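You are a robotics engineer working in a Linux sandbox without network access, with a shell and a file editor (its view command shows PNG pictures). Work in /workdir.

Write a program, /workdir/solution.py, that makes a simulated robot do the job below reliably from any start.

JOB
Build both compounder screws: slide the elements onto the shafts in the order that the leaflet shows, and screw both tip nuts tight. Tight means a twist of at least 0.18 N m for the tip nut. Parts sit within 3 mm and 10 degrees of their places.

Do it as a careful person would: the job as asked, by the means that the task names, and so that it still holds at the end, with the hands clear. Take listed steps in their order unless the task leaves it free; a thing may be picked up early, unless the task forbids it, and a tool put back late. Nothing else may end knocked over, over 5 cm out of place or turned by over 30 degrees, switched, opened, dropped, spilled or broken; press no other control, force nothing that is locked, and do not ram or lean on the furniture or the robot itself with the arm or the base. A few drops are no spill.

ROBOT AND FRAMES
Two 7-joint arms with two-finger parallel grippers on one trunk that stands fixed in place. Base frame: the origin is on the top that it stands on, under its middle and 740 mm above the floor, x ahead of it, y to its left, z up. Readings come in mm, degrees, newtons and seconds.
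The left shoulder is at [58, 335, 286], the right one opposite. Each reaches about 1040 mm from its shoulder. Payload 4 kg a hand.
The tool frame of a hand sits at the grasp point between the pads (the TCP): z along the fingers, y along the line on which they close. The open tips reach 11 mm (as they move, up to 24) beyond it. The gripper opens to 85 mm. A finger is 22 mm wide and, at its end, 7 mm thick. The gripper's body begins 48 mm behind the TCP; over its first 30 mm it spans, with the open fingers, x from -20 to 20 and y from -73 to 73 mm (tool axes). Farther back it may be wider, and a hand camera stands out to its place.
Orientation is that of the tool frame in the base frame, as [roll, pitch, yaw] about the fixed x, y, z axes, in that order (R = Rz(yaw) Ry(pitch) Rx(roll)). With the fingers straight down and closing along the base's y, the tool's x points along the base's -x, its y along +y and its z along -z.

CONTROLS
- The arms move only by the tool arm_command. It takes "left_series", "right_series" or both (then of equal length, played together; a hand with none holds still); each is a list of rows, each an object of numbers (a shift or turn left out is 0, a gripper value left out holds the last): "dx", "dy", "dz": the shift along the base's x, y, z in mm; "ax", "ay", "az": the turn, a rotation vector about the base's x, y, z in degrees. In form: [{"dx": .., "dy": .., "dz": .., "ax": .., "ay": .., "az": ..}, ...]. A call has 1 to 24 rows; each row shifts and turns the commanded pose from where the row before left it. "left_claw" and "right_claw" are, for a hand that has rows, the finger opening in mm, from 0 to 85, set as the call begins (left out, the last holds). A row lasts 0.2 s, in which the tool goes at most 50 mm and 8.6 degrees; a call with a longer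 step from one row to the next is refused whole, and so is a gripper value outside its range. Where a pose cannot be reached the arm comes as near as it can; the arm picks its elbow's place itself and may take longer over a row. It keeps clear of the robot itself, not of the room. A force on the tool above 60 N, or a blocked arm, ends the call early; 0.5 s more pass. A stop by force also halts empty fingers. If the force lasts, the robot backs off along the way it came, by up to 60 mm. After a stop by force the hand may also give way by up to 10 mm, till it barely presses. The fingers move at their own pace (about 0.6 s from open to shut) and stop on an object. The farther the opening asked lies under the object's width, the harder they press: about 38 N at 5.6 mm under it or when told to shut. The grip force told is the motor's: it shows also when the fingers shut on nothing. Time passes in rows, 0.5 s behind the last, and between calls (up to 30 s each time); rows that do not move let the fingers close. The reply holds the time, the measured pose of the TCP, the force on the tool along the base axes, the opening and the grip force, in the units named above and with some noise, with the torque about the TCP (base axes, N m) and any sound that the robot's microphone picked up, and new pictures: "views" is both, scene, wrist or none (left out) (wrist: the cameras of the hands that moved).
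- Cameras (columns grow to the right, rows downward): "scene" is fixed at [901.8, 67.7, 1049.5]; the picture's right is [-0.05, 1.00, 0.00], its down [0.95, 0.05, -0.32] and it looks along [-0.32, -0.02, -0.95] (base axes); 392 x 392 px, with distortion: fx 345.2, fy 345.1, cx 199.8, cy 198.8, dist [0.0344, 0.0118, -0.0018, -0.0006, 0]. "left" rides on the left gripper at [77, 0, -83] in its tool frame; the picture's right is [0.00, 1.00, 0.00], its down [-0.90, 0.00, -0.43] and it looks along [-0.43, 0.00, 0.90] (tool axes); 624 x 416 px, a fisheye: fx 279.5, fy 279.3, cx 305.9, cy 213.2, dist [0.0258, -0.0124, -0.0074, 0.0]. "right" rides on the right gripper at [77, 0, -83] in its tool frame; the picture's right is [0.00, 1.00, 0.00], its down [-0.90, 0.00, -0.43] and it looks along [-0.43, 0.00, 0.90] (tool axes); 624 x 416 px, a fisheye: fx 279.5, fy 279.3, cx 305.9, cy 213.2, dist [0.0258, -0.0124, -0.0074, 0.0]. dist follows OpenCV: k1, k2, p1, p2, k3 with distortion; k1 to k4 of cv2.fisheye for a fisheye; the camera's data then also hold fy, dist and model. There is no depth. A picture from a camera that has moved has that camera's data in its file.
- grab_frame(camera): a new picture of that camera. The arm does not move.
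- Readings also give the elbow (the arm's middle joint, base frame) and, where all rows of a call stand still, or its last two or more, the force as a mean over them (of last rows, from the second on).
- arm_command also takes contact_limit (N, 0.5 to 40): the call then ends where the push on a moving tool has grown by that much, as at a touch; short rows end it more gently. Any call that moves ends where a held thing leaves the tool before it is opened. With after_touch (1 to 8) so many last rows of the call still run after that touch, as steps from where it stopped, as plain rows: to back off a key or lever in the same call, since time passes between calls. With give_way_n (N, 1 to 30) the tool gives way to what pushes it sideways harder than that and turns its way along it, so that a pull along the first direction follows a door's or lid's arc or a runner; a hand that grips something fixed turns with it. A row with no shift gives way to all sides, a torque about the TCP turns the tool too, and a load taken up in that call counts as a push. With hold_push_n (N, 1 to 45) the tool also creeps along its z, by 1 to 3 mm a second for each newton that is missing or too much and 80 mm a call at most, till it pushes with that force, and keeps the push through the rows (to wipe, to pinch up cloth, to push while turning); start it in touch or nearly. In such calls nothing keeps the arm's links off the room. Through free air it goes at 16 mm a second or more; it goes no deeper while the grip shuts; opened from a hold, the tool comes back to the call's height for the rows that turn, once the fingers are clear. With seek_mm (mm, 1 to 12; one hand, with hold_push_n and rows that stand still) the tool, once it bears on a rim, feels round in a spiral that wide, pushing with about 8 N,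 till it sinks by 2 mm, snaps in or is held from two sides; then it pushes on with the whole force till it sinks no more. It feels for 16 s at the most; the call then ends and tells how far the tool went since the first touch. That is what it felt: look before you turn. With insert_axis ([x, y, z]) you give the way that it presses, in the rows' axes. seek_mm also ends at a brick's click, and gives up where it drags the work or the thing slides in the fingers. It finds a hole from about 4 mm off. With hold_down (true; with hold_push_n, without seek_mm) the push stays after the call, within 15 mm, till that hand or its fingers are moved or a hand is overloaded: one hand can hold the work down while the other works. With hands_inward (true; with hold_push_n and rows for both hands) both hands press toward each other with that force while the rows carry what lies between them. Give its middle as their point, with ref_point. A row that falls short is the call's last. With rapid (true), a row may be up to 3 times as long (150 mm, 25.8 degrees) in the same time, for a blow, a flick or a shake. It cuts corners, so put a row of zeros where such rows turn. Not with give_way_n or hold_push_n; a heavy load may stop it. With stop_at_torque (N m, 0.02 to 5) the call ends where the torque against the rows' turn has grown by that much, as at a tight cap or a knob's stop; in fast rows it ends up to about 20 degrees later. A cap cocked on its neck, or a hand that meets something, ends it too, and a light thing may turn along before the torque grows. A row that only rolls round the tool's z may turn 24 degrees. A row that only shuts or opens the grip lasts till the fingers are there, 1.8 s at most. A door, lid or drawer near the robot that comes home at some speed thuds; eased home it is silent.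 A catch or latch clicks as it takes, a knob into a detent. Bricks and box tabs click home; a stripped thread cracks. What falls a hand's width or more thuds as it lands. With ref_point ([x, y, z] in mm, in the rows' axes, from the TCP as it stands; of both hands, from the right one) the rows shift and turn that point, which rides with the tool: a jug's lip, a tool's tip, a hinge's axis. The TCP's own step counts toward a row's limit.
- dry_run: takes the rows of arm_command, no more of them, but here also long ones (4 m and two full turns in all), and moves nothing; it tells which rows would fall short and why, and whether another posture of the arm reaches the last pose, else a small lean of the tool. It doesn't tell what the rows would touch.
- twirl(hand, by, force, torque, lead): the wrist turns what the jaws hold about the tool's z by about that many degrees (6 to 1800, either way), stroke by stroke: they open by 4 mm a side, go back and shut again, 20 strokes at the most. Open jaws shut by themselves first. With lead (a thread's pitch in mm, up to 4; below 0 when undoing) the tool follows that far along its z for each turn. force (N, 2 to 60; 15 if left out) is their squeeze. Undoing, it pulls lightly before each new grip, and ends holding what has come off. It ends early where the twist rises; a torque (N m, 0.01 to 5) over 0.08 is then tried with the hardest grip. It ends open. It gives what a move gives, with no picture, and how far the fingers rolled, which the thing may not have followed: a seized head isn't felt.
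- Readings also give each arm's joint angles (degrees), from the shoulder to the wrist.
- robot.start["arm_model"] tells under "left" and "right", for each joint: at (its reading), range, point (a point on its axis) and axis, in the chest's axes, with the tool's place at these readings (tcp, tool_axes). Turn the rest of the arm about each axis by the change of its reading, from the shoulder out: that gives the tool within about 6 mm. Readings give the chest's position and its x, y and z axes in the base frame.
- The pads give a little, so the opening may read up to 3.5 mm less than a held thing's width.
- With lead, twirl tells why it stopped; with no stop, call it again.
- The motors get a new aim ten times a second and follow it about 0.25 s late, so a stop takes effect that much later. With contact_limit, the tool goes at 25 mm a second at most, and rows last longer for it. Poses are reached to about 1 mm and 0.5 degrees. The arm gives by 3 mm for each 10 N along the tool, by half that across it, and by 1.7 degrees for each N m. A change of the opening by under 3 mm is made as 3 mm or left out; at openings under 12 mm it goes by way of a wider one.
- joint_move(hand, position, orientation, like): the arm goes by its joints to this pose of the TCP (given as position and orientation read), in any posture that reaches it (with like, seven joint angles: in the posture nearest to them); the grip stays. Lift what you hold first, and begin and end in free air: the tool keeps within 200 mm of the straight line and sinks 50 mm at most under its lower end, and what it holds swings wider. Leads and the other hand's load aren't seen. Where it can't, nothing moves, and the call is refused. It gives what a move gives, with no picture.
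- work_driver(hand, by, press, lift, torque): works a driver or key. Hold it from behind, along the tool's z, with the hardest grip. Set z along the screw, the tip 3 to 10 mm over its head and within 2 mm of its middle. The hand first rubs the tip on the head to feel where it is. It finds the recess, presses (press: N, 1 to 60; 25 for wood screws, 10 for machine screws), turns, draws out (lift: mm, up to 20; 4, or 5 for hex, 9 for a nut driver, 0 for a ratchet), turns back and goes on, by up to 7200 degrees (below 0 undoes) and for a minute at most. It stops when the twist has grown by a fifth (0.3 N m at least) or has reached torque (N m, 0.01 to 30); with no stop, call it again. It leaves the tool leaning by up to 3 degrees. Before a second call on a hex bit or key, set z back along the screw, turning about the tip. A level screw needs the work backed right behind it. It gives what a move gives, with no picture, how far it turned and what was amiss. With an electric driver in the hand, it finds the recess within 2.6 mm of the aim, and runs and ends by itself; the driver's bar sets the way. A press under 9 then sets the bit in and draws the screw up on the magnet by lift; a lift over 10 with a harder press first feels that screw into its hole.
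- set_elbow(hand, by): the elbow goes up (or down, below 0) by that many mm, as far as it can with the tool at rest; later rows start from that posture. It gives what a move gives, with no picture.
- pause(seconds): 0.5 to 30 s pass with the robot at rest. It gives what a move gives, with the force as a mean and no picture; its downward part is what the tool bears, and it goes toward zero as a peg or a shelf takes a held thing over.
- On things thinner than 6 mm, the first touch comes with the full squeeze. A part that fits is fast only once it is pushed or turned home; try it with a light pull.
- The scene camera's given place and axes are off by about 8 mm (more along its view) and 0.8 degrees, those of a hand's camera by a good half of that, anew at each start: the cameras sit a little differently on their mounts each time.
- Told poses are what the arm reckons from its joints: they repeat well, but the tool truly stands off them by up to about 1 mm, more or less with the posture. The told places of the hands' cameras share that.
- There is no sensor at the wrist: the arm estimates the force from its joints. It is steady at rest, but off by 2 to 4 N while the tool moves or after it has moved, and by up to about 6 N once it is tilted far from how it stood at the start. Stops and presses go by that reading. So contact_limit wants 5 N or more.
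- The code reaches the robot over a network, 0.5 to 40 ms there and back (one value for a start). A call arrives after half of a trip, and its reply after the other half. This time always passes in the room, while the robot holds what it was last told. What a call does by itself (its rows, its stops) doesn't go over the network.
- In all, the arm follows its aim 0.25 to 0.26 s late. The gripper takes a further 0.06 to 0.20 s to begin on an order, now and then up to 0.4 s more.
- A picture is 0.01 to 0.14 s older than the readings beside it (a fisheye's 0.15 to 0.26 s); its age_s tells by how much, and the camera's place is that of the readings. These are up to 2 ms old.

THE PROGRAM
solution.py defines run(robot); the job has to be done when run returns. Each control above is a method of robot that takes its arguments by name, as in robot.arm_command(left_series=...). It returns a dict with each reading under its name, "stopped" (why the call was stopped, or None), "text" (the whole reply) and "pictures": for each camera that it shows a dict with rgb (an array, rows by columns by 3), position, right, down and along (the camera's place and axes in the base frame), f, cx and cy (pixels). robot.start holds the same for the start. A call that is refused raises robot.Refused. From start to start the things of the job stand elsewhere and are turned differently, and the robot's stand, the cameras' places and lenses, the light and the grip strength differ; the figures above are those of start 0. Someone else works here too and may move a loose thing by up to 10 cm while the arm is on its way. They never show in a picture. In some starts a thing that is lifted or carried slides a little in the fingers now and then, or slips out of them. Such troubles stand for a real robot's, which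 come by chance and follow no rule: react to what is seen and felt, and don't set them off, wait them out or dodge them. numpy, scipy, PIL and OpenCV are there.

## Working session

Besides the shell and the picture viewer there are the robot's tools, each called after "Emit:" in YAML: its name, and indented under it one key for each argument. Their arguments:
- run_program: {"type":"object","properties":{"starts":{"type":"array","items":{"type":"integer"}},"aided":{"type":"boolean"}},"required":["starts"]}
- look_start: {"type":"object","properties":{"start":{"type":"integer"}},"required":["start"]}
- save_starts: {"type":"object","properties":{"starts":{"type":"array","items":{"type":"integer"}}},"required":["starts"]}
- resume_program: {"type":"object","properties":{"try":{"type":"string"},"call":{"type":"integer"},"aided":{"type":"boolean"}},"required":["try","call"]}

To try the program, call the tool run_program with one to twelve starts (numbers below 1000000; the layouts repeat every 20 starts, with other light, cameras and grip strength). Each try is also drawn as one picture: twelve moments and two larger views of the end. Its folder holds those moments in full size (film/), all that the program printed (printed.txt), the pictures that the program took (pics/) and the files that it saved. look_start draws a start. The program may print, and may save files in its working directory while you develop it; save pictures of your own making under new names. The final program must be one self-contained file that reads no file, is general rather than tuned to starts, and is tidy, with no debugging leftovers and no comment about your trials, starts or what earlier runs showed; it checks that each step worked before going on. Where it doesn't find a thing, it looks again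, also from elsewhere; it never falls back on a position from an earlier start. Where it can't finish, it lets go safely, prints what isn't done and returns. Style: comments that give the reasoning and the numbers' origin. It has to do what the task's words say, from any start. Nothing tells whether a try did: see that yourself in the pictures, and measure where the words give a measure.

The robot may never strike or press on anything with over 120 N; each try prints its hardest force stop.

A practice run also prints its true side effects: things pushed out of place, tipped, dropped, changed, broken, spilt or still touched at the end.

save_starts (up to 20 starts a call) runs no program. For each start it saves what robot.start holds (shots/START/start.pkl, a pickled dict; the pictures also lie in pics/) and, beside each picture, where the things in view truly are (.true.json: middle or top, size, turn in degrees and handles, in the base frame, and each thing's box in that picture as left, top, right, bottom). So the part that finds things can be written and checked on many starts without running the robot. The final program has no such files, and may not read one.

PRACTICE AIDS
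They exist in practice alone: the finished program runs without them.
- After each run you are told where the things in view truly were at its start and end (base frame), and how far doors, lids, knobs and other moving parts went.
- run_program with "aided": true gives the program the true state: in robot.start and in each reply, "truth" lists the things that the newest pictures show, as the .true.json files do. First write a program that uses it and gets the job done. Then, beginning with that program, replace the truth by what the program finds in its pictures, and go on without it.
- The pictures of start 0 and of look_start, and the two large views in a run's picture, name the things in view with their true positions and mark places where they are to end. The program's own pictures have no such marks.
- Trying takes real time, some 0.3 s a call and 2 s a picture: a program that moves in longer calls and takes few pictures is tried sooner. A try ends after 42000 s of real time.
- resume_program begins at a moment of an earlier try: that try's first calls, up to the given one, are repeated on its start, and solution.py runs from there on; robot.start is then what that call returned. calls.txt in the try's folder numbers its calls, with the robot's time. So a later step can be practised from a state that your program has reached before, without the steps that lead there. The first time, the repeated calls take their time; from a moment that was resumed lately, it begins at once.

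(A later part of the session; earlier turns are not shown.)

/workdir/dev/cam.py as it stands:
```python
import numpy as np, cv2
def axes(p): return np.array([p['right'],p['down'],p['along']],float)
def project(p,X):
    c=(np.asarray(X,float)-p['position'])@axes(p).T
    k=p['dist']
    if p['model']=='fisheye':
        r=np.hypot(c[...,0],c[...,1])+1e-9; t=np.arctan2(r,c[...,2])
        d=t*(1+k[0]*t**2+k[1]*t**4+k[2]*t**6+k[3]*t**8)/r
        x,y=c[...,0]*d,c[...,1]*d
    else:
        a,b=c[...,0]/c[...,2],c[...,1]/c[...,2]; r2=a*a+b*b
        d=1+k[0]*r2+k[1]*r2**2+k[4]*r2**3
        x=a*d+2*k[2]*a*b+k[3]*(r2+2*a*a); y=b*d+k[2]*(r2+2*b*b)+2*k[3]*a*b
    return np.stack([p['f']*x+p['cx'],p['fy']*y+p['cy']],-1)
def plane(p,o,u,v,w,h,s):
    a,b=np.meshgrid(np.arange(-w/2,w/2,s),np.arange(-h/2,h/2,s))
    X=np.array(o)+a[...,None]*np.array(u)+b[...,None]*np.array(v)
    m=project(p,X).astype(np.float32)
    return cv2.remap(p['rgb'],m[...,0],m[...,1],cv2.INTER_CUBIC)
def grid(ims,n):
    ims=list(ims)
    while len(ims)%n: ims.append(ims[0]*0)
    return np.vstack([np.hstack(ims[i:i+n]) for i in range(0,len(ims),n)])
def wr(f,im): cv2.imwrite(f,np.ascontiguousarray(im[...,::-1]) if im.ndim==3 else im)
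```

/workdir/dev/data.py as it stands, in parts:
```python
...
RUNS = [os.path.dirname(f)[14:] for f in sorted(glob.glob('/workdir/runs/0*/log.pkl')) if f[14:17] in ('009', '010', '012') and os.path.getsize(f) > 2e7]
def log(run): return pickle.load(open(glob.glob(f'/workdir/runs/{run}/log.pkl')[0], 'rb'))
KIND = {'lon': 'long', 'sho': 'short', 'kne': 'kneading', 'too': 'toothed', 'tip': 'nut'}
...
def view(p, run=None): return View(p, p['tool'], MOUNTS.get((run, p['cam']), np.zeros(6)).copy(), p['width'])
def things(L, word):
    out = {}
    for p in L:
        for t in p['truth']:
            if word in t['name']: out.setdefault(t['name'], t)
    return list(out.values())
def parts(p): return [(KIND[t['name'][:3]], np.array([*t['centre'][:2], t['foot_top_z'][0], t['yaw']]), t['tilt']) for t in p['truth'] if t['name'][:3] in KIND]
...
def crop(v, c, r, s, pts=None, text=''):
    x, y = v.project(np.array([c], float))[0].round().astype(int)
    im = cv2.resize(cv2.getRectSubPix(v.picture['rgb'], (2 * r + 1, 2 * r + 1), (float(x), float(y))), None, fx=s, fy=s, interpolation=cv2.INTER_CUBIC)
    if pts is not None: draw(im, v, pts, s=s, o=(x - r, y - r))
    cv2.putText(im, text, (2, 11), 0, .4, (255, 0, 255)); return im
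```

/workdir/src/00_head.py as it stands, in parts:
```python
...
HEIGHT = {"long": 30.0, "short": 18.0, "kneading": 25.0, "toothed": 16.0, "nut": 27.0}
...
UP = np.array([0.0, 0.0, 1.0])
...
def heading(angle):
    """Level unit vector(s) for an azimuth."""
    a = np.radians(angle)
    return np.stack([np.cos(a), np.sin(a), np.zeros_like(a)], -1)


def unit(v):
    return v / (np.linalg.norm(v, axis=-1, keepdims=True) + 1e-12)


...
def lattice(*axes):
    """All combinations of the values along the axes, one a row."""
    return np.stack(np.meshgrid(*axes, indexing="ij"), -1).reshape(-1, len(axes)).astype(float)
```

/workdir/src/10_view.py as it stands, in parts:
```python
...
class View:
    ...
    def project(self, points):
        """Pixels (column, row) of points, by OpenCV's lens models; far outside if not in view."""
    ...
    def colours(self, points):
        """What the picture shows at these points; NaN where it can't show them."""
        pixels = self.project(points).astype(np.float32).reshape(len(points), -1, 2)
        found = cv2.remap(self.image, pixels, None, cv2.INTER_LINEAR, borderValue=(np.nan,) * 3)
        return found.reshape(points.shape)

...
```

View /workdir/v/a.png

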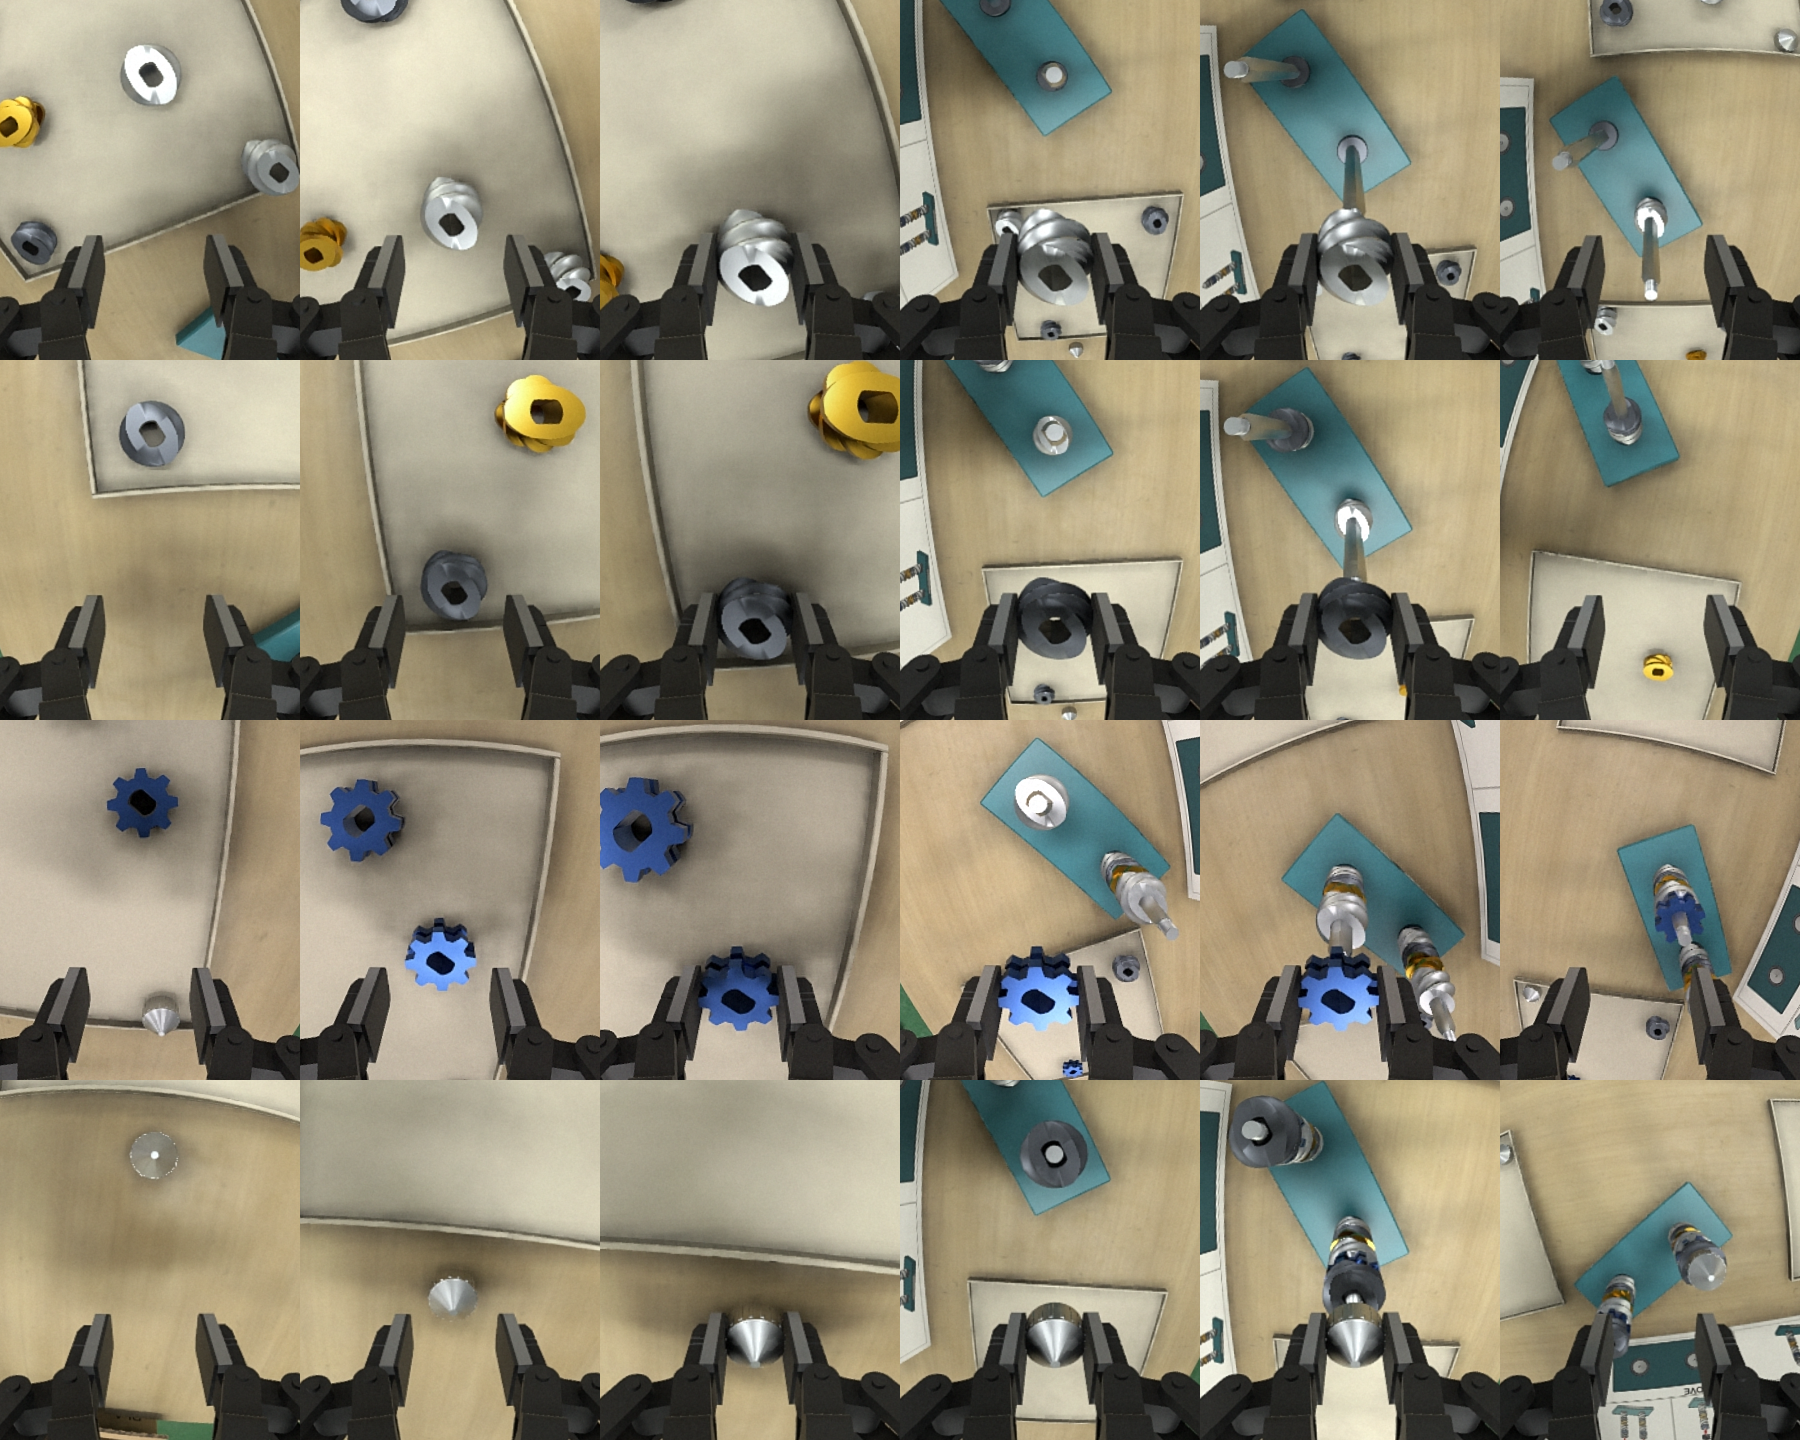

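View /workdir/v/b.png

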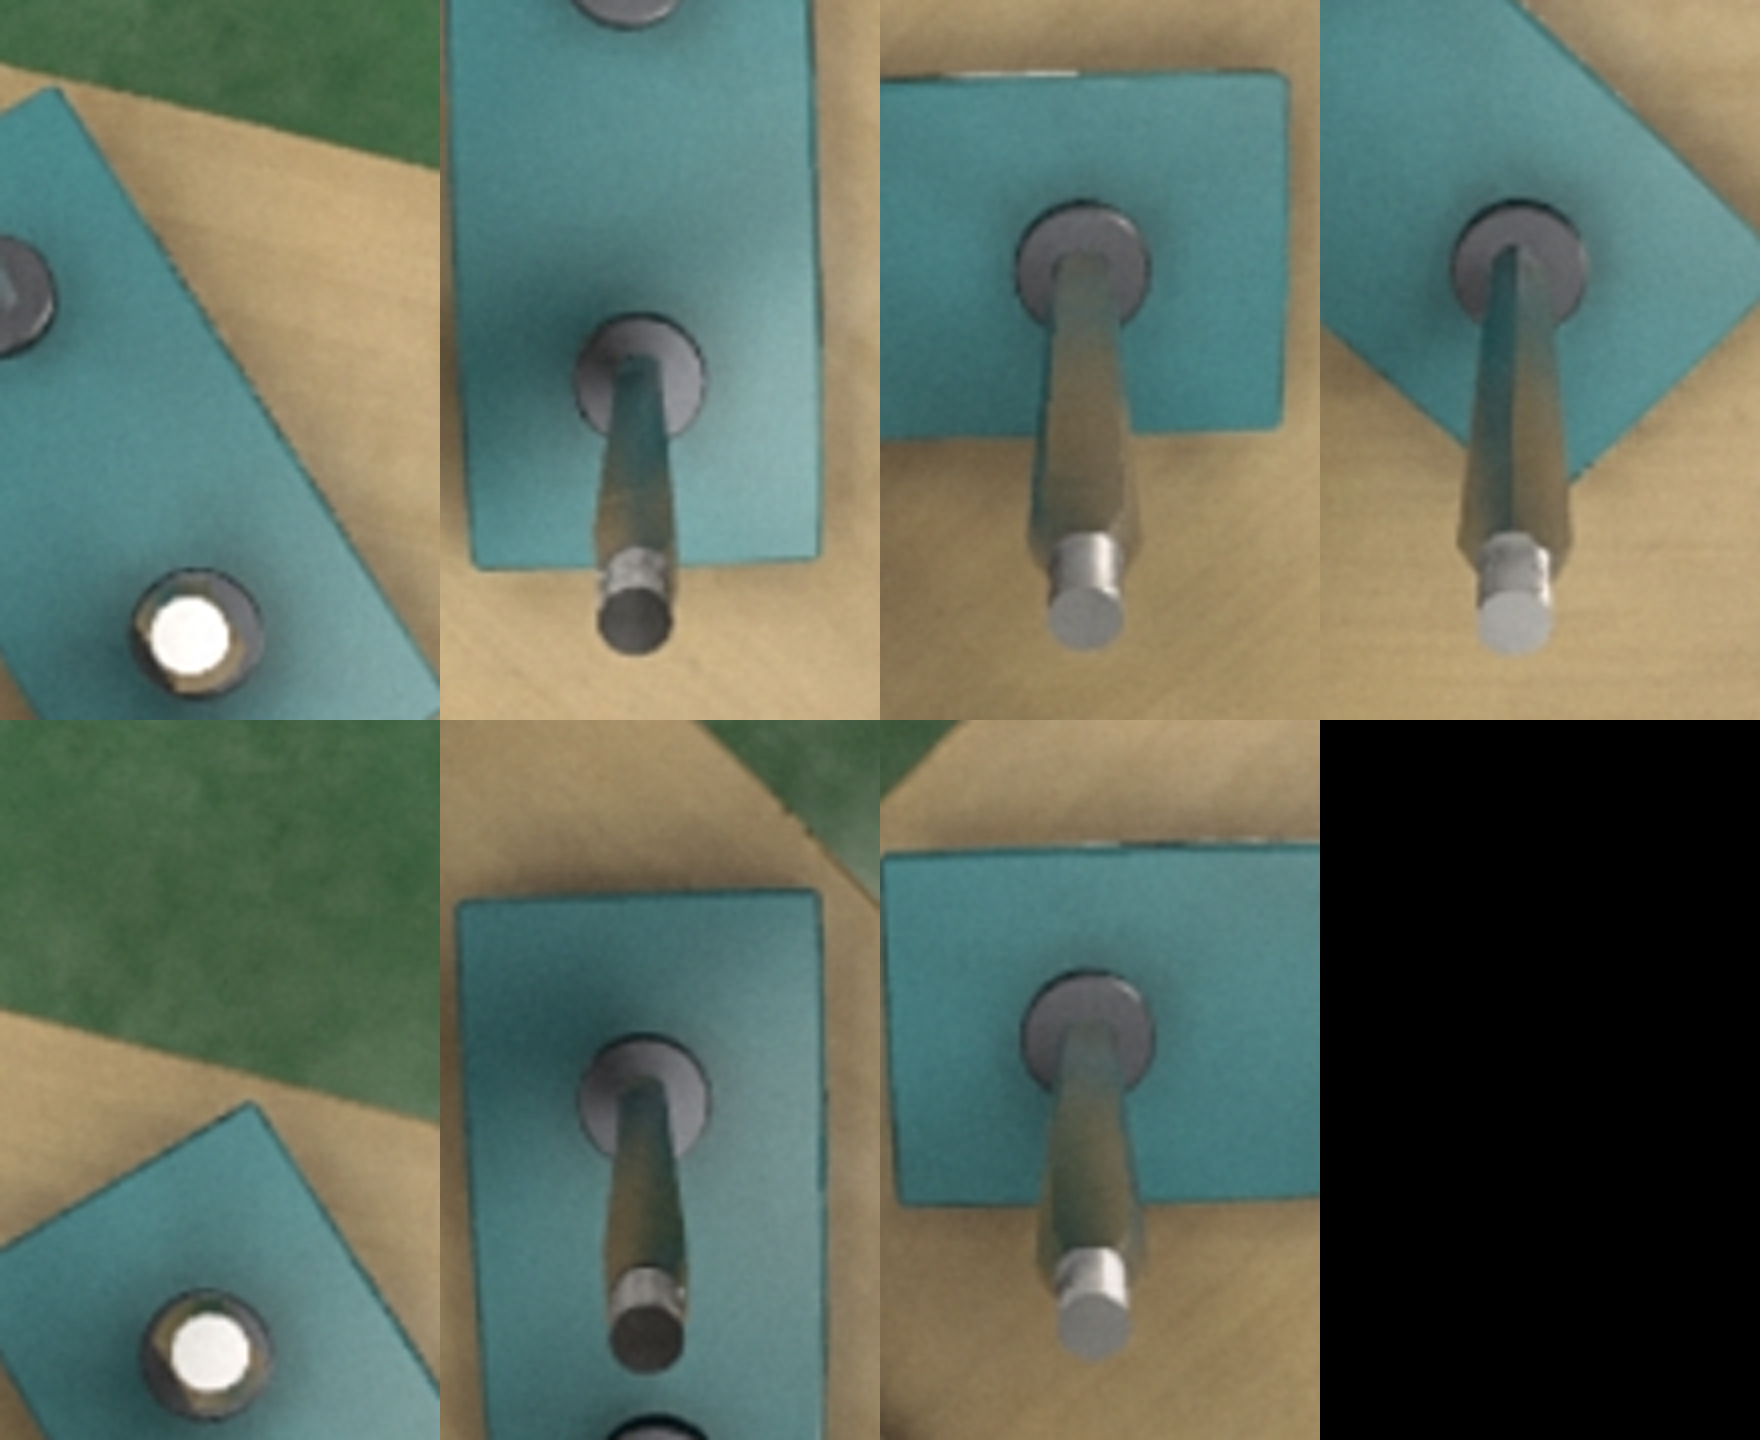

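```bash
cd /workdir && rm -f v/a.png v/b.png v/c.png; python - <<'EOF'
import sys; sys.path.insert(0,'dev')
from data import *
ims=[];sc=[];LAY={}
for r in RUNS:
    L=log(r)
    sc.append([p for p in L if p['tag']=='park' and p['cam']=='scene'][0]['rgb'])
    o=[(t['name'],t['centre'],t.get('size')) for t in things(L,'') if t['name'][:3] not in KIND and t['name'][-4:] not in('tray','flet','tand')][:4]
    if o: print(r,o)
    if len(ims)<3:
        for tag in('survey','hover','stand'):
            p=[p for p in L if p['tag']==tag][0]; v=view(p); im=p['rgb'].copy(); im[np.isnan(v.image[...,0]),0]=120; ims.append(im[180:])
a=cv2.resize(grid(sc,5),None,fx=.7,fy=.7,interpolation=cv2.INTER_AREA); b=grid(ims,3); b=cv2.resize(b,(a.shape[1],int(b.shape[0]*a.shape[1]/b.shape[1])))
wr('v/a.png',np.vstack([a,b]))
EOF
```

```text
010_start67 [('near end flap', [450.0, -735.0, 1.0], None)]
012_start313 [('near end flap', [450.0, -735.0, 1.0], None)]
```

View /workdir/v/a.png

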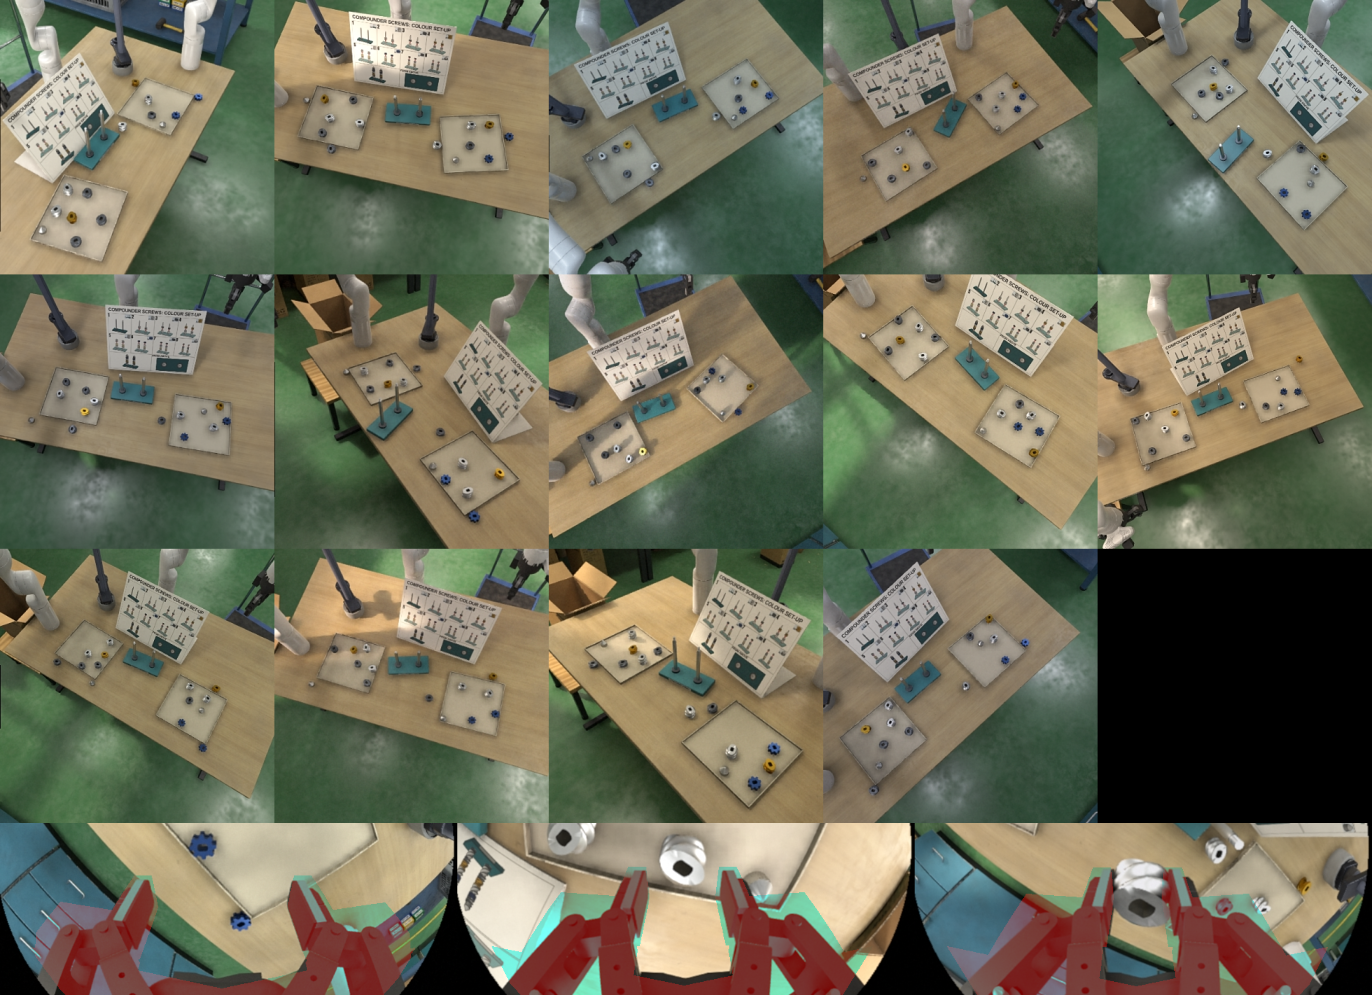

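```bash
cd /workdir && cat >> src/10_view.py <<'EOF'


def any_edge(inner, outer):
    """Any step in colour; the root keeps a few glints from outweighing a long faint edge."""
    return (((inner - outer) ** 2).mean(-1) + 0.02 ** 2) ** 0.25 - 0.02 ** 0.5


@dataclass
class Outline:
    """Edges of a thing in its own frame. Its pose is (x, y, z, turn about the vertical)."""
    points: np.ndarray
    normals: np.ndarray             # outward
    contrast: callable = any_edge   # how well the colours just inside and outside suit this edge
    wall: float = 0.0               # where a wall this high faces the camera, its foot is the edge

    def __add__(self, other):
        return Outline(np.vstack([self.points, other.points]), np.vstack([self.normals, other.normals]),
                       self.contrast)

    def score(self, view, poses, gap=0.0):
        """Mean contrast of the edges at each pose, between points a gap or a pixel to either side."""
        poses = np.array(poses, np.float32, ndmin=2)
        points, normals = place(self.points, poses), place(self.normals, poses * np.float32([0, 0, 0, 1]))
        toward = view.place.astype(np.float32) - points
        if self.wall:
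            points[..., 2] -= self.wall * ((toward * normals).sum(-1) > 0)
        pixel = np.linalg.norm(toward.mean((0, 1))) / view.picture["f"]
        across = normals * np.float32(max(gap, pixel))
        contrast = self.contrast(view.colours(points - across), view.colours(points + across))
        # Unseen edges count little, so that a thing half in view can still be told.
        return np.nansum(contrast, 1) / (0.8 * np.isfinite(contrast).sum(1) + 0.2 * len(self.points))

    def fit(self, views, guess, span, step):
        """The best pose within the span of a guess, and its score: a grid first, then ever finer."""
        radius = np.linalg.norm(self.points[:, :2], axis=1).max()
        scale = np.array([1, 1, 1, np.degrees(1 / radius)])
        reach = np.ceil(np.array(span) / scale / step)
        best = np.array(guess, float)
        for _ in range(5):
            poses = best + lattice(*(np.arange(-n, n + 1) for n in reach)) * scale * step
            scores = np.concatenate([np.mean([self.score(view, poses[i:i + 4000], step) for view in views], 0)
                                     for i in range(0, len(poses), 4000)])
            # A slight pull to the guess settles what the edges in view leave free.
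            scores *= 1 - 0.01 * (((poses - guess) / np.maximum(span, 1)) ** 2).sum(1)
            best, step, reach = poses[np.argmax(scores)], step / 2, np.sign(reach) * 2
        return best, scores.max()


def polygon(corners, height, spacing, **options):
    """The outline of a level polygon whose corners run anticlockwise."""
    corners = np.array([*corners, corners[0]], float)
    way = np.r_[0, np.cumsum(np.linalg.norm(np.diff(corners, axis=0), axis=1))]
    count = 4 * round(way[-1] / spacing / 4)
    marks = (np.arange(count) + 0.5) * way[-1] / count
    side = unit(np.diff(corners, axis=0))[np.searchsorted(way, marks) - 1]
    x, y = (np.interp(marks, way, values) for values in corners.T)
    return Outline(np.c_[x, y, x * 0 + height], np.c_[side[:, 1], -side[:, 0], x * 0], **options)


def ring(radius, count=96):
    return heading(np.arange(count) * 360 / count)[:, :2] * np.reshape(radius, (-1, 1))
EOF
cat >> src/00_head.py <<'EOF'


def place(points, poses):
    """Points of a thing's frame in the base frame, for each pose (x, y, z, turn) of the thing."""
    x, y, z = np.transpose(points).astype(poses.dtype)
    cos, sin = np.cos(np.radians(poses[..., 3:])), np.sin(np.radians(poses[..., 3:]))
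    return np.stack([x * cos - y * sin, x * sin + y * cos, z + 0 * cos], -1) + poses[..., None, :3]
EOF
cat > dev/calib_truth.py <<'EOF'
from data import *
bore=lambda h: polygon(ring(7.25).clip([-9,-5.25],[9,5.25]),h,1.2)
M={};acc={k:[] for k in HEIGHT}
for r in RUNS:
    L=log(r)
    for cam in('left','right'):
        obs=[]
        for p in L:
            if p['cam']!=cam or p['tag'] not in('look','hover','grip','survey'): continue
            v=view(p)
            for k,f,tilt in parts(p):
                if k=='nut' or tilt or f[2]>5: continue
                if p['tag']!='survey' and np.linalg.norm(f[:3]-p['foot'])>3: continue
                if p['tag']=='survey' and np.isnan(v.colours(f[None,:3]+UP*HEIGHT[k])).any(): continue
                b,s=bore(HEIGHT[k]).fit([v],f,(10,10,0,0),1.2)
                if s>.25: obs.append((v,f[:3]+UP*HEIGHT[k],v.project(b[None,:3]+UP*HEIGHT[k])[0],k,p['tag'],f))
        if len(obs)<10: continue
        def res(m):
            out=[]
            for v,X,px,*_ in obs: v.mount=m; out.append(v.project(X[None])[0]-px)
            return np.ravel(out)
        m=least_squares(res,np.zeros(6),loss='soft_l1').x; m=least_squares(res,m,loss='cauchy').x; e=np.linalg.norm(res(m).reshape(-1,2),axis=1)
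        M[r,cam]=m; print(r,cam,len(obs),m,np.median(e).round(2),(e>4).sum())
        for v,X,px,k,tag,f in obs:
            if tag in('hover','look'):
                b,s=bore(HEIGHT[k]).fit([v],f,(2,2,0,0),.6)
                G=np.c_[lattice(np.arange(-20,20.01,.125),np.arange(-20,20.01,.125))[:,::-1],np.full(321**2,HEIGHT[k])]
                im=v.colours(place(G,b).reshape(321,321,3)); g=np.sqrt(sum((x**2).sum(-1) for x in np.gradient(im,axis=(0,1))))
                acc[k].append(g)
pickle.dump(M,open('dev/mounts.pkl','wb'))
A={k:np.nanmean(a,0) for k,a in acc.items() if a}; pickle.dump(A,open('dev/shapes.pkl','wb'))
wr('v/a.png',np.hstack([(255*a/a.max()).astype(np.uint8) for a in A.values()]))
EOF
time python dev/calib_truth.py
```

```text
009_start25 left 29 [-0.14  0.75 -2.12 -0.31 -0.38 -0.26] 1.43 0
009_start25 right 41 [-0.71 -2.08 -2.83  0.15 -0.02  0.26] 1.44 4
010_start116 left 40 [-0.36  2.16 -4.96 -0.27 -0.6  -0.02] 1.85 0
010_start116 right 41 [ 3.61  4.25  4.8  -0.31  0.09 -0.5 ] 1.46 4
010_start46 left 43 [ 0.08  1.06  1.06 -0.71 -0.09 -0.71] 2.06 4
010_start46 right 41 [-6.54 -4.16  6.45  0.06  0.08 -0.25] 0.89 0
010_start67 left 44 [ 1.11  4.91  3.61  0.02 -0.1  -0.18] 1.35 1
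010_start67 right 39 [-0.86 -1.41 -2.2  -0.13 -0.23  0.55] 0.72 1
012_start141 left 43 [-3.84 -2.77 13.58 -0.11 -0.77 -0.02] 0.83 6
012_start141 right 46 [-4.09  0.29  1.67 -0.35  0.19 -0.16] 0.64 0
012_start162 left 41 [ 4.47  2.07 -3.38 -0.28 -0.49  0.19] 1.15 1
012_start162 right 41 [ 0.32 -3.75  0.28 -0.79  0.16  1.01] 0.83 0
012_start183 left 41 [ 0.82  1.57 -5.15 -0.04 -0.95  0.36] 1.98 7
012_start183 right 41 [-0.11 -2.55  6.1   0.39 -0.47 -0.08] 0.86 0
012_start204 left 41 [ 3.99  0.37 -3.21  0.11 -0.62  0.1 ] 0.67 4
012_start204 right 44 [ 3.68  1.54 -2.57 -0.3  -0.68 -0.27] 0.82 0
012_start228 left 46 [-0.17 -1.98  5.46  0.1  -0.43  0.28] 1.55 3
012_start228 right 43 [-0.12  0.14  0.7  -0.28 -0.27  0.07] 3.63 21
012_start249 left 37 [ 4.18  2.36  1.94 -0.29  0.41  0.27] 0.82 2
012_start249 right 42 [-2.4   0.46  6.17 -0.05  0.09 -0.45] 1.03 2
012_start270 left 40 [ 1.62  0.37 -1.29 -0.05 -0.65 -0.6 ] 1.2 0
012_start270 right 40 [-4.64 -0.59  1.88  0.3  -0.52  0.12] 0.88 0
012_start291 left 42 [-2.81 -2.06  4.5   0.26 -0.06 -0.28] 1.01 0
012_start291 right 44 [-1.83  2.74 -2.57 -0.35 -0.01 -0.08] 0.55 0
012_start313 left 39 [  5.22  -3.21 -15.23  -0.18  -0.02  -0.2 ] 2.0 4
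012_start313 right 47 [-2.4   2.31 -1.92 -0.37 -0.17  0.36] 1.1 3
012_start334 left 39 [ 3.82  0.74 -2.01  0.28  0.3  -0.27] 1.6 3
012_start334 right 45 [-1.89 -4.96 11.53 -0.18  0.16 -0.41] 1.16 4
real	0m17.970s
user	0m16.548s
sys	0m1.505s
```

View /workdir/v/a.png

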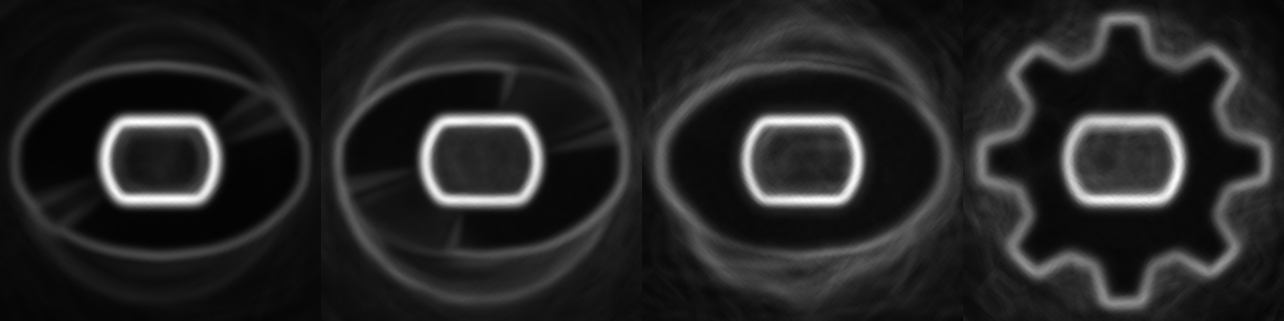

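```bash
cd /workdir && python - <<'EOF'
import sys; sys.path.insert(0,'dev')
from data import *
A=pickle.load(open('dev/shapes.pkl','rb'))
def prof(a,angs,lo,hi):
    r=np.arange(lo,hi,.05); out=[]
    for t in np.radians(angs):
        v=sum(ndimage.map_coordinates(a,[160+8*r*np.sin(t)*s,160+8*r*np.cos(t)*c],order=3) for s in(1,-1) for c in(1,-1)); out.append(r[v.argmax()])
    return np.array(out)
for k in A:
    print(k,'bore',prof(A[k],[0,20,35,45,60,90],3,9),'out',prof(A[k],np.arange(0,91,10) if k!='toothed' else np.arange(0,23,2),10,19 if k!='short' else 16.5))
t=np.radians(np.arange(0,91,10)); print(1/np.hypot(np.cos(t)/17.8,np.sin(t)/11.8))
EOF
cat > dev/calib_truth.py <<'EOF'
from data import *
bore=lambda h: polygon(ring(7).clip([-9,-5],[9,5]),h,1.2)
M={}
for r in RUNS:
    L=log(r)
    for cam in('left','right'):
      m=np.zeros(12)
      for it in (0,1):
        obs=[]
        for p in L:
            if p['cam']!=cam or p['tag'] not in('look','hover','grip','survey'): continue
            v=view(p); v.mount=m[:6]
            for k,f,tilt in parts(p):
                if k=='nut' or tilt or f[2]>5: continue
                if p['tag']!='survey' and np.linalg.norm(f[:3]-p['foot'])>3: continue
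                if p['tag']=='survey' and np.isnan(v.colours(f[None,:3]+UP*HEIGHT[k])).any(): continue
                b,s=bore(HEIGHT[k]).fit([v],f,(5,5,0,0) if it else (18,18,0,0),1.2)
                if s>.25: obs.append((v,f[:3]+UP*HEIGHT[k],v.project(b[None,:3]+UP*HEIGHT[k])[0],k,p['tag'],f))
        def res(m):
            m=np.r_[m,np.zeros(12-len(m))]; out=[]
            for v,X,px,*_ in obs:
                v.mount=m[:6]; c=np.array([v.picture['cx'],v.picture['cy']]); out.append((v.project(X[None]+m[6:9])[0]-c)*(1+m[9]/100)+c+m[10:]-px)
            return np.ravel(out)
        def sol(n):
            m=least_squares(res,np.zeros(n)+.1,loss='soft_l1').x; m=least_squares(res,m,loss='cauchy').x; return m,np.median(np.linalg.norm(res(m).reshape(-1,2),axis=1)).round(2)
        m,e=sol(6)
      m10,e10=sol(10)
      M[r,cam]=m; print(r[-3:],cam[0],m.round(1),e,sol(9)[1],e10,sol(12)[1],m10.round(1))
pickle.dump(M,open('dev/mounts.pkl','wb'))
EOF
time python dev/calib_truth.py
```

```text
long bore [6.8  6.85 6.85 6.65 5.6  4.85] out [18.2  18.   16.95 15.95 14.65 13.7  12.9  12.3  12.   11.95]
short bore [6.95 6.95 6.9  6.7  5.7  4.95] out [16.45 16.45 16.45 15.7  14.55 13.8  12.95 12.2  11.9  11.85]
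kneading bore [6.9  6.95 6.95 6.75 5.7  4.95] out [17.9  17.65 16.65 15.65 14.55 13.7  13.   12.3  12.   12.  ]
toothed bore [6.95 6.9  6.9  6.65 5.65 4.95] out [17.9  17.85 17.8  17.75 17.4  16.15 15.4  14.25 13.8  13.6  13.55 13.55]
[17.8  17.47 16.6  15.5  14.4  13.46 12.73 12.21 11.9  11.8 ]
t25 l [-0.2  0.7 -2.2 -0.3 -0.4 -0.2] 1.34 0.47 0.45 0.45 [-0.5  2.4  3.3 -0.  -0.3 -0.2 -1.4  0.4 -5.9 -0.2]
t25 r [-0.7 -1.9 -2.9  0.2 -0.   0.4] 1.46 0.55 0.55 0.49 [-1.5 -0.8 -2.6  0.2  0.   0.1 -1.6 -0.1 -0.4 -0. ]
116 l [-0.5  2.2 -5.3 -0.3 -0.5  0. ] 1.6 0.46 0.45 0.42 [-2.3  0.8 -4.9 -0.3 -0.3  0.1 -1.8  0.   0.1 -0.2]
116 r [ 3.4  4.2  4.9 -0.4  0.1 -0.5] 1.43 0.36 0.36 0.34 [ 4.6  6.   6.3 -0.  -0.2 -0.4 -1.1 -0.8 -1.7  0. ]
t46 l [-0.2  1.1  1.  -0.7 -0.  -0.6] 1.8 0.4 0.41 0.43 [-1.9  3.4  2.3 -0.3  0.3 -0.3 -0.1 -1.7 -0.4  0.1]
t46 r [-6.7 -4.1  6.5  0.1  0.1 -0.2] 0.92 0.53 0.53 0.5 [-5.8 -4.6  6.4 -0.  -0.  -0.3 -0.2 -0.7  0.3 -0.1]
t67 l [ 1.1  4.9  3.6  0.  -0.1 -0.2] 1.31 0.46 0.42 0.43 [ 2.4  4.9 -0.2 -0.  -0.3 -0.2 -0.8  0.6  3.3  0.2]
t67 r [-1.  -1.4 -2.2 -0.1 -0.2  0.5] 0.76 0.48 0.49 0.43 [-1.1 -1.7 -5.  -0.2 -0.1  0.5 -0.3 -0.3  3.2  0. ]
141 l [-4.  -3.7 13.8 -0.3 -0.7 -0.1] 0.78 0.47 0.39 0.38 [-5.4 -3.8 15.5 -0.3 -0.5 -0.1 -0.7 -0.1 -1.6 -0.2]
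141 r [-4.2  0.3  1.7 -0.3  0.2 -0.2] 0.64 0.48 0.49 0.51 [-3.3  0.5  1.9 -0.3  0.1 -0.2 -0.5  0.2 -0.6  0.1]
162 l [ 4.2  1.8 -3.3 -0.3 -0.4  0.1] 1.16 0.42 0.41 0.41 [ 3.7  1.7 -4.9 -0.3 -0.3  0.2 -0.9 -0.1  1.7  0.1]
162 r [ 0.3 -3.8  0.3 -0.8  0.2  1. ] 0.75 0.57 0.58 0.57 [ 0.8 -3.7 -0.4 -0.8  0.1  0.9 -0.4 -0.3  1.2 -0.1]
183 l [ 0.4  0.2 -5.5 -0.3 -0.8  0.3] 2.17 0.44 0.44 0.45 [-0.5 -0.4 -6.7 -0.3 -0.7 -0.  -0.5  1.7  0.5  0. ]
183 r [ 0.  -2.5  6.1  0.4 -0.5 -0.1] 0.81 0.48 0.44 0.45 [-0.4 -2.3  6.2  0.4 -0.4  0.  -0.2  0.7 -1.3  0.3]
204 l [ 4.   0.4 -3.1  0.1 -0.6  0.1] 0.73 0.48 0.47 0.43 [ 4.1  0.8 -2.9  0.2 -0.7  0.1 -0.4 -0.2 -0.2 -0.1]
204 r [ 3.7  1.5 -2.6 -0.3 -0.7 -0.3] 0.87 0.68 0.66 0.66 [ 3.8  2.2 -3.5 -0.2 -0.7 -0.2  0.   0.7 -0.1  0.2]
228 l [-0.2 -2.   5.5  0.1 -0.4  0.3] 1.46 0.41 0.42 0.42 [-1.8 -2.4  5.5  0.1 -0.2  0.3 -1.   0.6  0.3 -0.2]
228 r [-0.2  0.4  1.5 -0.3 -0.4  0.2] 3.42 3.57 0.52 0.48 [-5.4  0.3  8.4 -0.3  0.1  0.2 -0.2  0.4  0.6 -0.2]
249 l [ 4.   2.1  2.  -0.3  0.4  0.2] 0.87 0.52 0.54 0.53 [ 5.9  3.1  4.1 -0.2  0.1  0.2  0.9 -0.5 -2.5  0.2]
249 r [-2.2  0.5  6.3 -0.1  0.1 -0.4] 1.09 0.49 0.47 0.45 [-3.3 -0.1  6.1 -0.1  0.3 -0.5  0.7 -0.6  0.4 -0.1]
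270 l [ 1.7  0.3 -1.4 -0.1 -0.7 -0.6] 1.21 0.54 0.54 0.54 [ 0.3  1.4  0.9  0.1 -0.5 -0.5 -1.1 -0.5 -2.5 -0. ]
270 r [-4.6 -0.6  1.9  0.3 -0.5  0.1] 0.87 0.55 0.5 0.5 [-3.3 -0.8 -0.7  0.3 -0.7 -0.  -0.3 -0.5  1.6  0.5]
291 l [-2.8 -2.   4.5  0.3 -0.1 -0.3] 0.96 0.61 0.64 0.59 [-3.  -1.4  3.8  0.4 -0.  -0.2 -0.4 -0.6  1.2 -0.1]
291 r [-1.9  2.7 -2.6 -0.4  0.  -0.1] 0.53 0.52 0.5 0.51 [-1.9  2.9 -3.2 -0.3  0.1 -0.   0.3 -0.1  0.4  0.2]
313 l [  5.1  -3.  -14.3  -0.2  -0.3   0.1] 1.71 0.38 0.34 0.33 [  6.8  -3.1 -15.2  -0.2  -0.5  -0.    0.3  -1.5   0.7   0.1]
313 r [-2.3  2.2 -2.1 -0.4 -0.2  0.4] 1.09 0.32 0.3 0.32 [-2.4  0.9  0.7 -0.6 -0.2  0.1 -0.8 -0.6 -2.8 -0.1]
334 l [ 3.9  0.7 -2.1  0.3  0.3 -0.2] 1.49 0.65 0.62 0.62 [ 6.6 -1.1 -4.  -0.1 -0.3 -0.3  1.5  0.7  1.5  0.2]
334 r [-2.  -4.6 11.9 -0.1  0.1 -0.4] 1.07 0.42 0.41 0.41 [-1.2 -4.1 11.2 -0.   0.  -0.3  0.7  0.6  0.7 -0. ]
real	1m19.544s
user	1m18.683s
sys	0m0.987s
```

```bash
cd /workdir
sed -i 's/M\[r,cam\]=m;/M[r,cam]=m10[:6]+[0,0,m10[8],0,0,0];/' dev/calib_truth.py; python dev/calib_truth.py >/dev/null; python - <<'EOF'
import sys; sys.path.insert(0,'dev')
from data import *
ims=[];lf=[];PH=[];LL=[]
rect=lambda a,b:[(a/2,-b/2),(a/2,b/2),(-a/2,b/2),(-a/2,-b/2)]
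for r in RUNS[3:12]:
    L=log(r); t=things(L,'leaf')[0]; s=things(L,'stand')[0]
    V=[view(p,r) for p in L if p['tag'] in('survey','check','stand','start') and p['cam']!='scene']
    # leaflet
    def sc(front,lean,top):
        u=np.linspace(-200,200,21); w=np.linspace(.03,.97,15); sl=np.array([-lean,0,top])
        P=np.vstack([np.c_[0*u,u,0*u],np.c_[0*u,u,0*u]+sl,w[:,None]*sl+[0,210,0],w[:,None]*sl-[0,210,0]])+[front,0,0]
        N=np.vstack([np.tile(-unit(sl),(21,1)),np.tile(unit(sl),(21,1)),np.tile([0,1,0],(15,1)),np.tile([0,-1,0],(15,1))])
        return np.mean([Outline(P,N).score(v,[*t['centre'][:2],0,t['yaw']-90],2) for v in V])
    if len(LL)<4:
        g=lattice(np.arange(90,103,3),np.arange(115,150,4),[265]); LL.append(g[np.argmax([sc(*x) for x in g])])
    g=np.arange(10,28,1.); PH.append(g[np.argmax([np.mean([polygon(rect(200,90),h,8,wall=h).fit([v],[*s['centre'][:2],0,s['yaw']],(2,2,0,0),1)[1] for v in V[10::3]]) for h in g])])
    for p in L:
        if p.get('kind')=='nut' and p['tag']=='hover' and len(ims)<12:
            v=view(p,r); f=p['foot']; ims.append(crop(v,f+UP*12,38,3,np.vstack([np.c_[ring(a,24),np.full(24,z)] for a,z in((13.5,0),(13.5,11),(2,27))])+f))
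    if r=='010_start67':
        p=[p for p in L if p['tag']=='park' and p['cam']=='scene'][0]
print(LL,PH)
wr('v/a.png',grid(ims,6))
EOF
```

```text
[array([ 93., 139., 265.]), array([ 93., 131., 265.]), array([ 93., 135., 265.]), array([ 90., 135., 265.])] [np.float64(17.0), np.float64(16.0), np.float64(14.0), np.float64(16.0), np.float64(16.0), np.float64(15.0), np.float64(17.0), np.float64(18.0), np.float64(16.0)]
```

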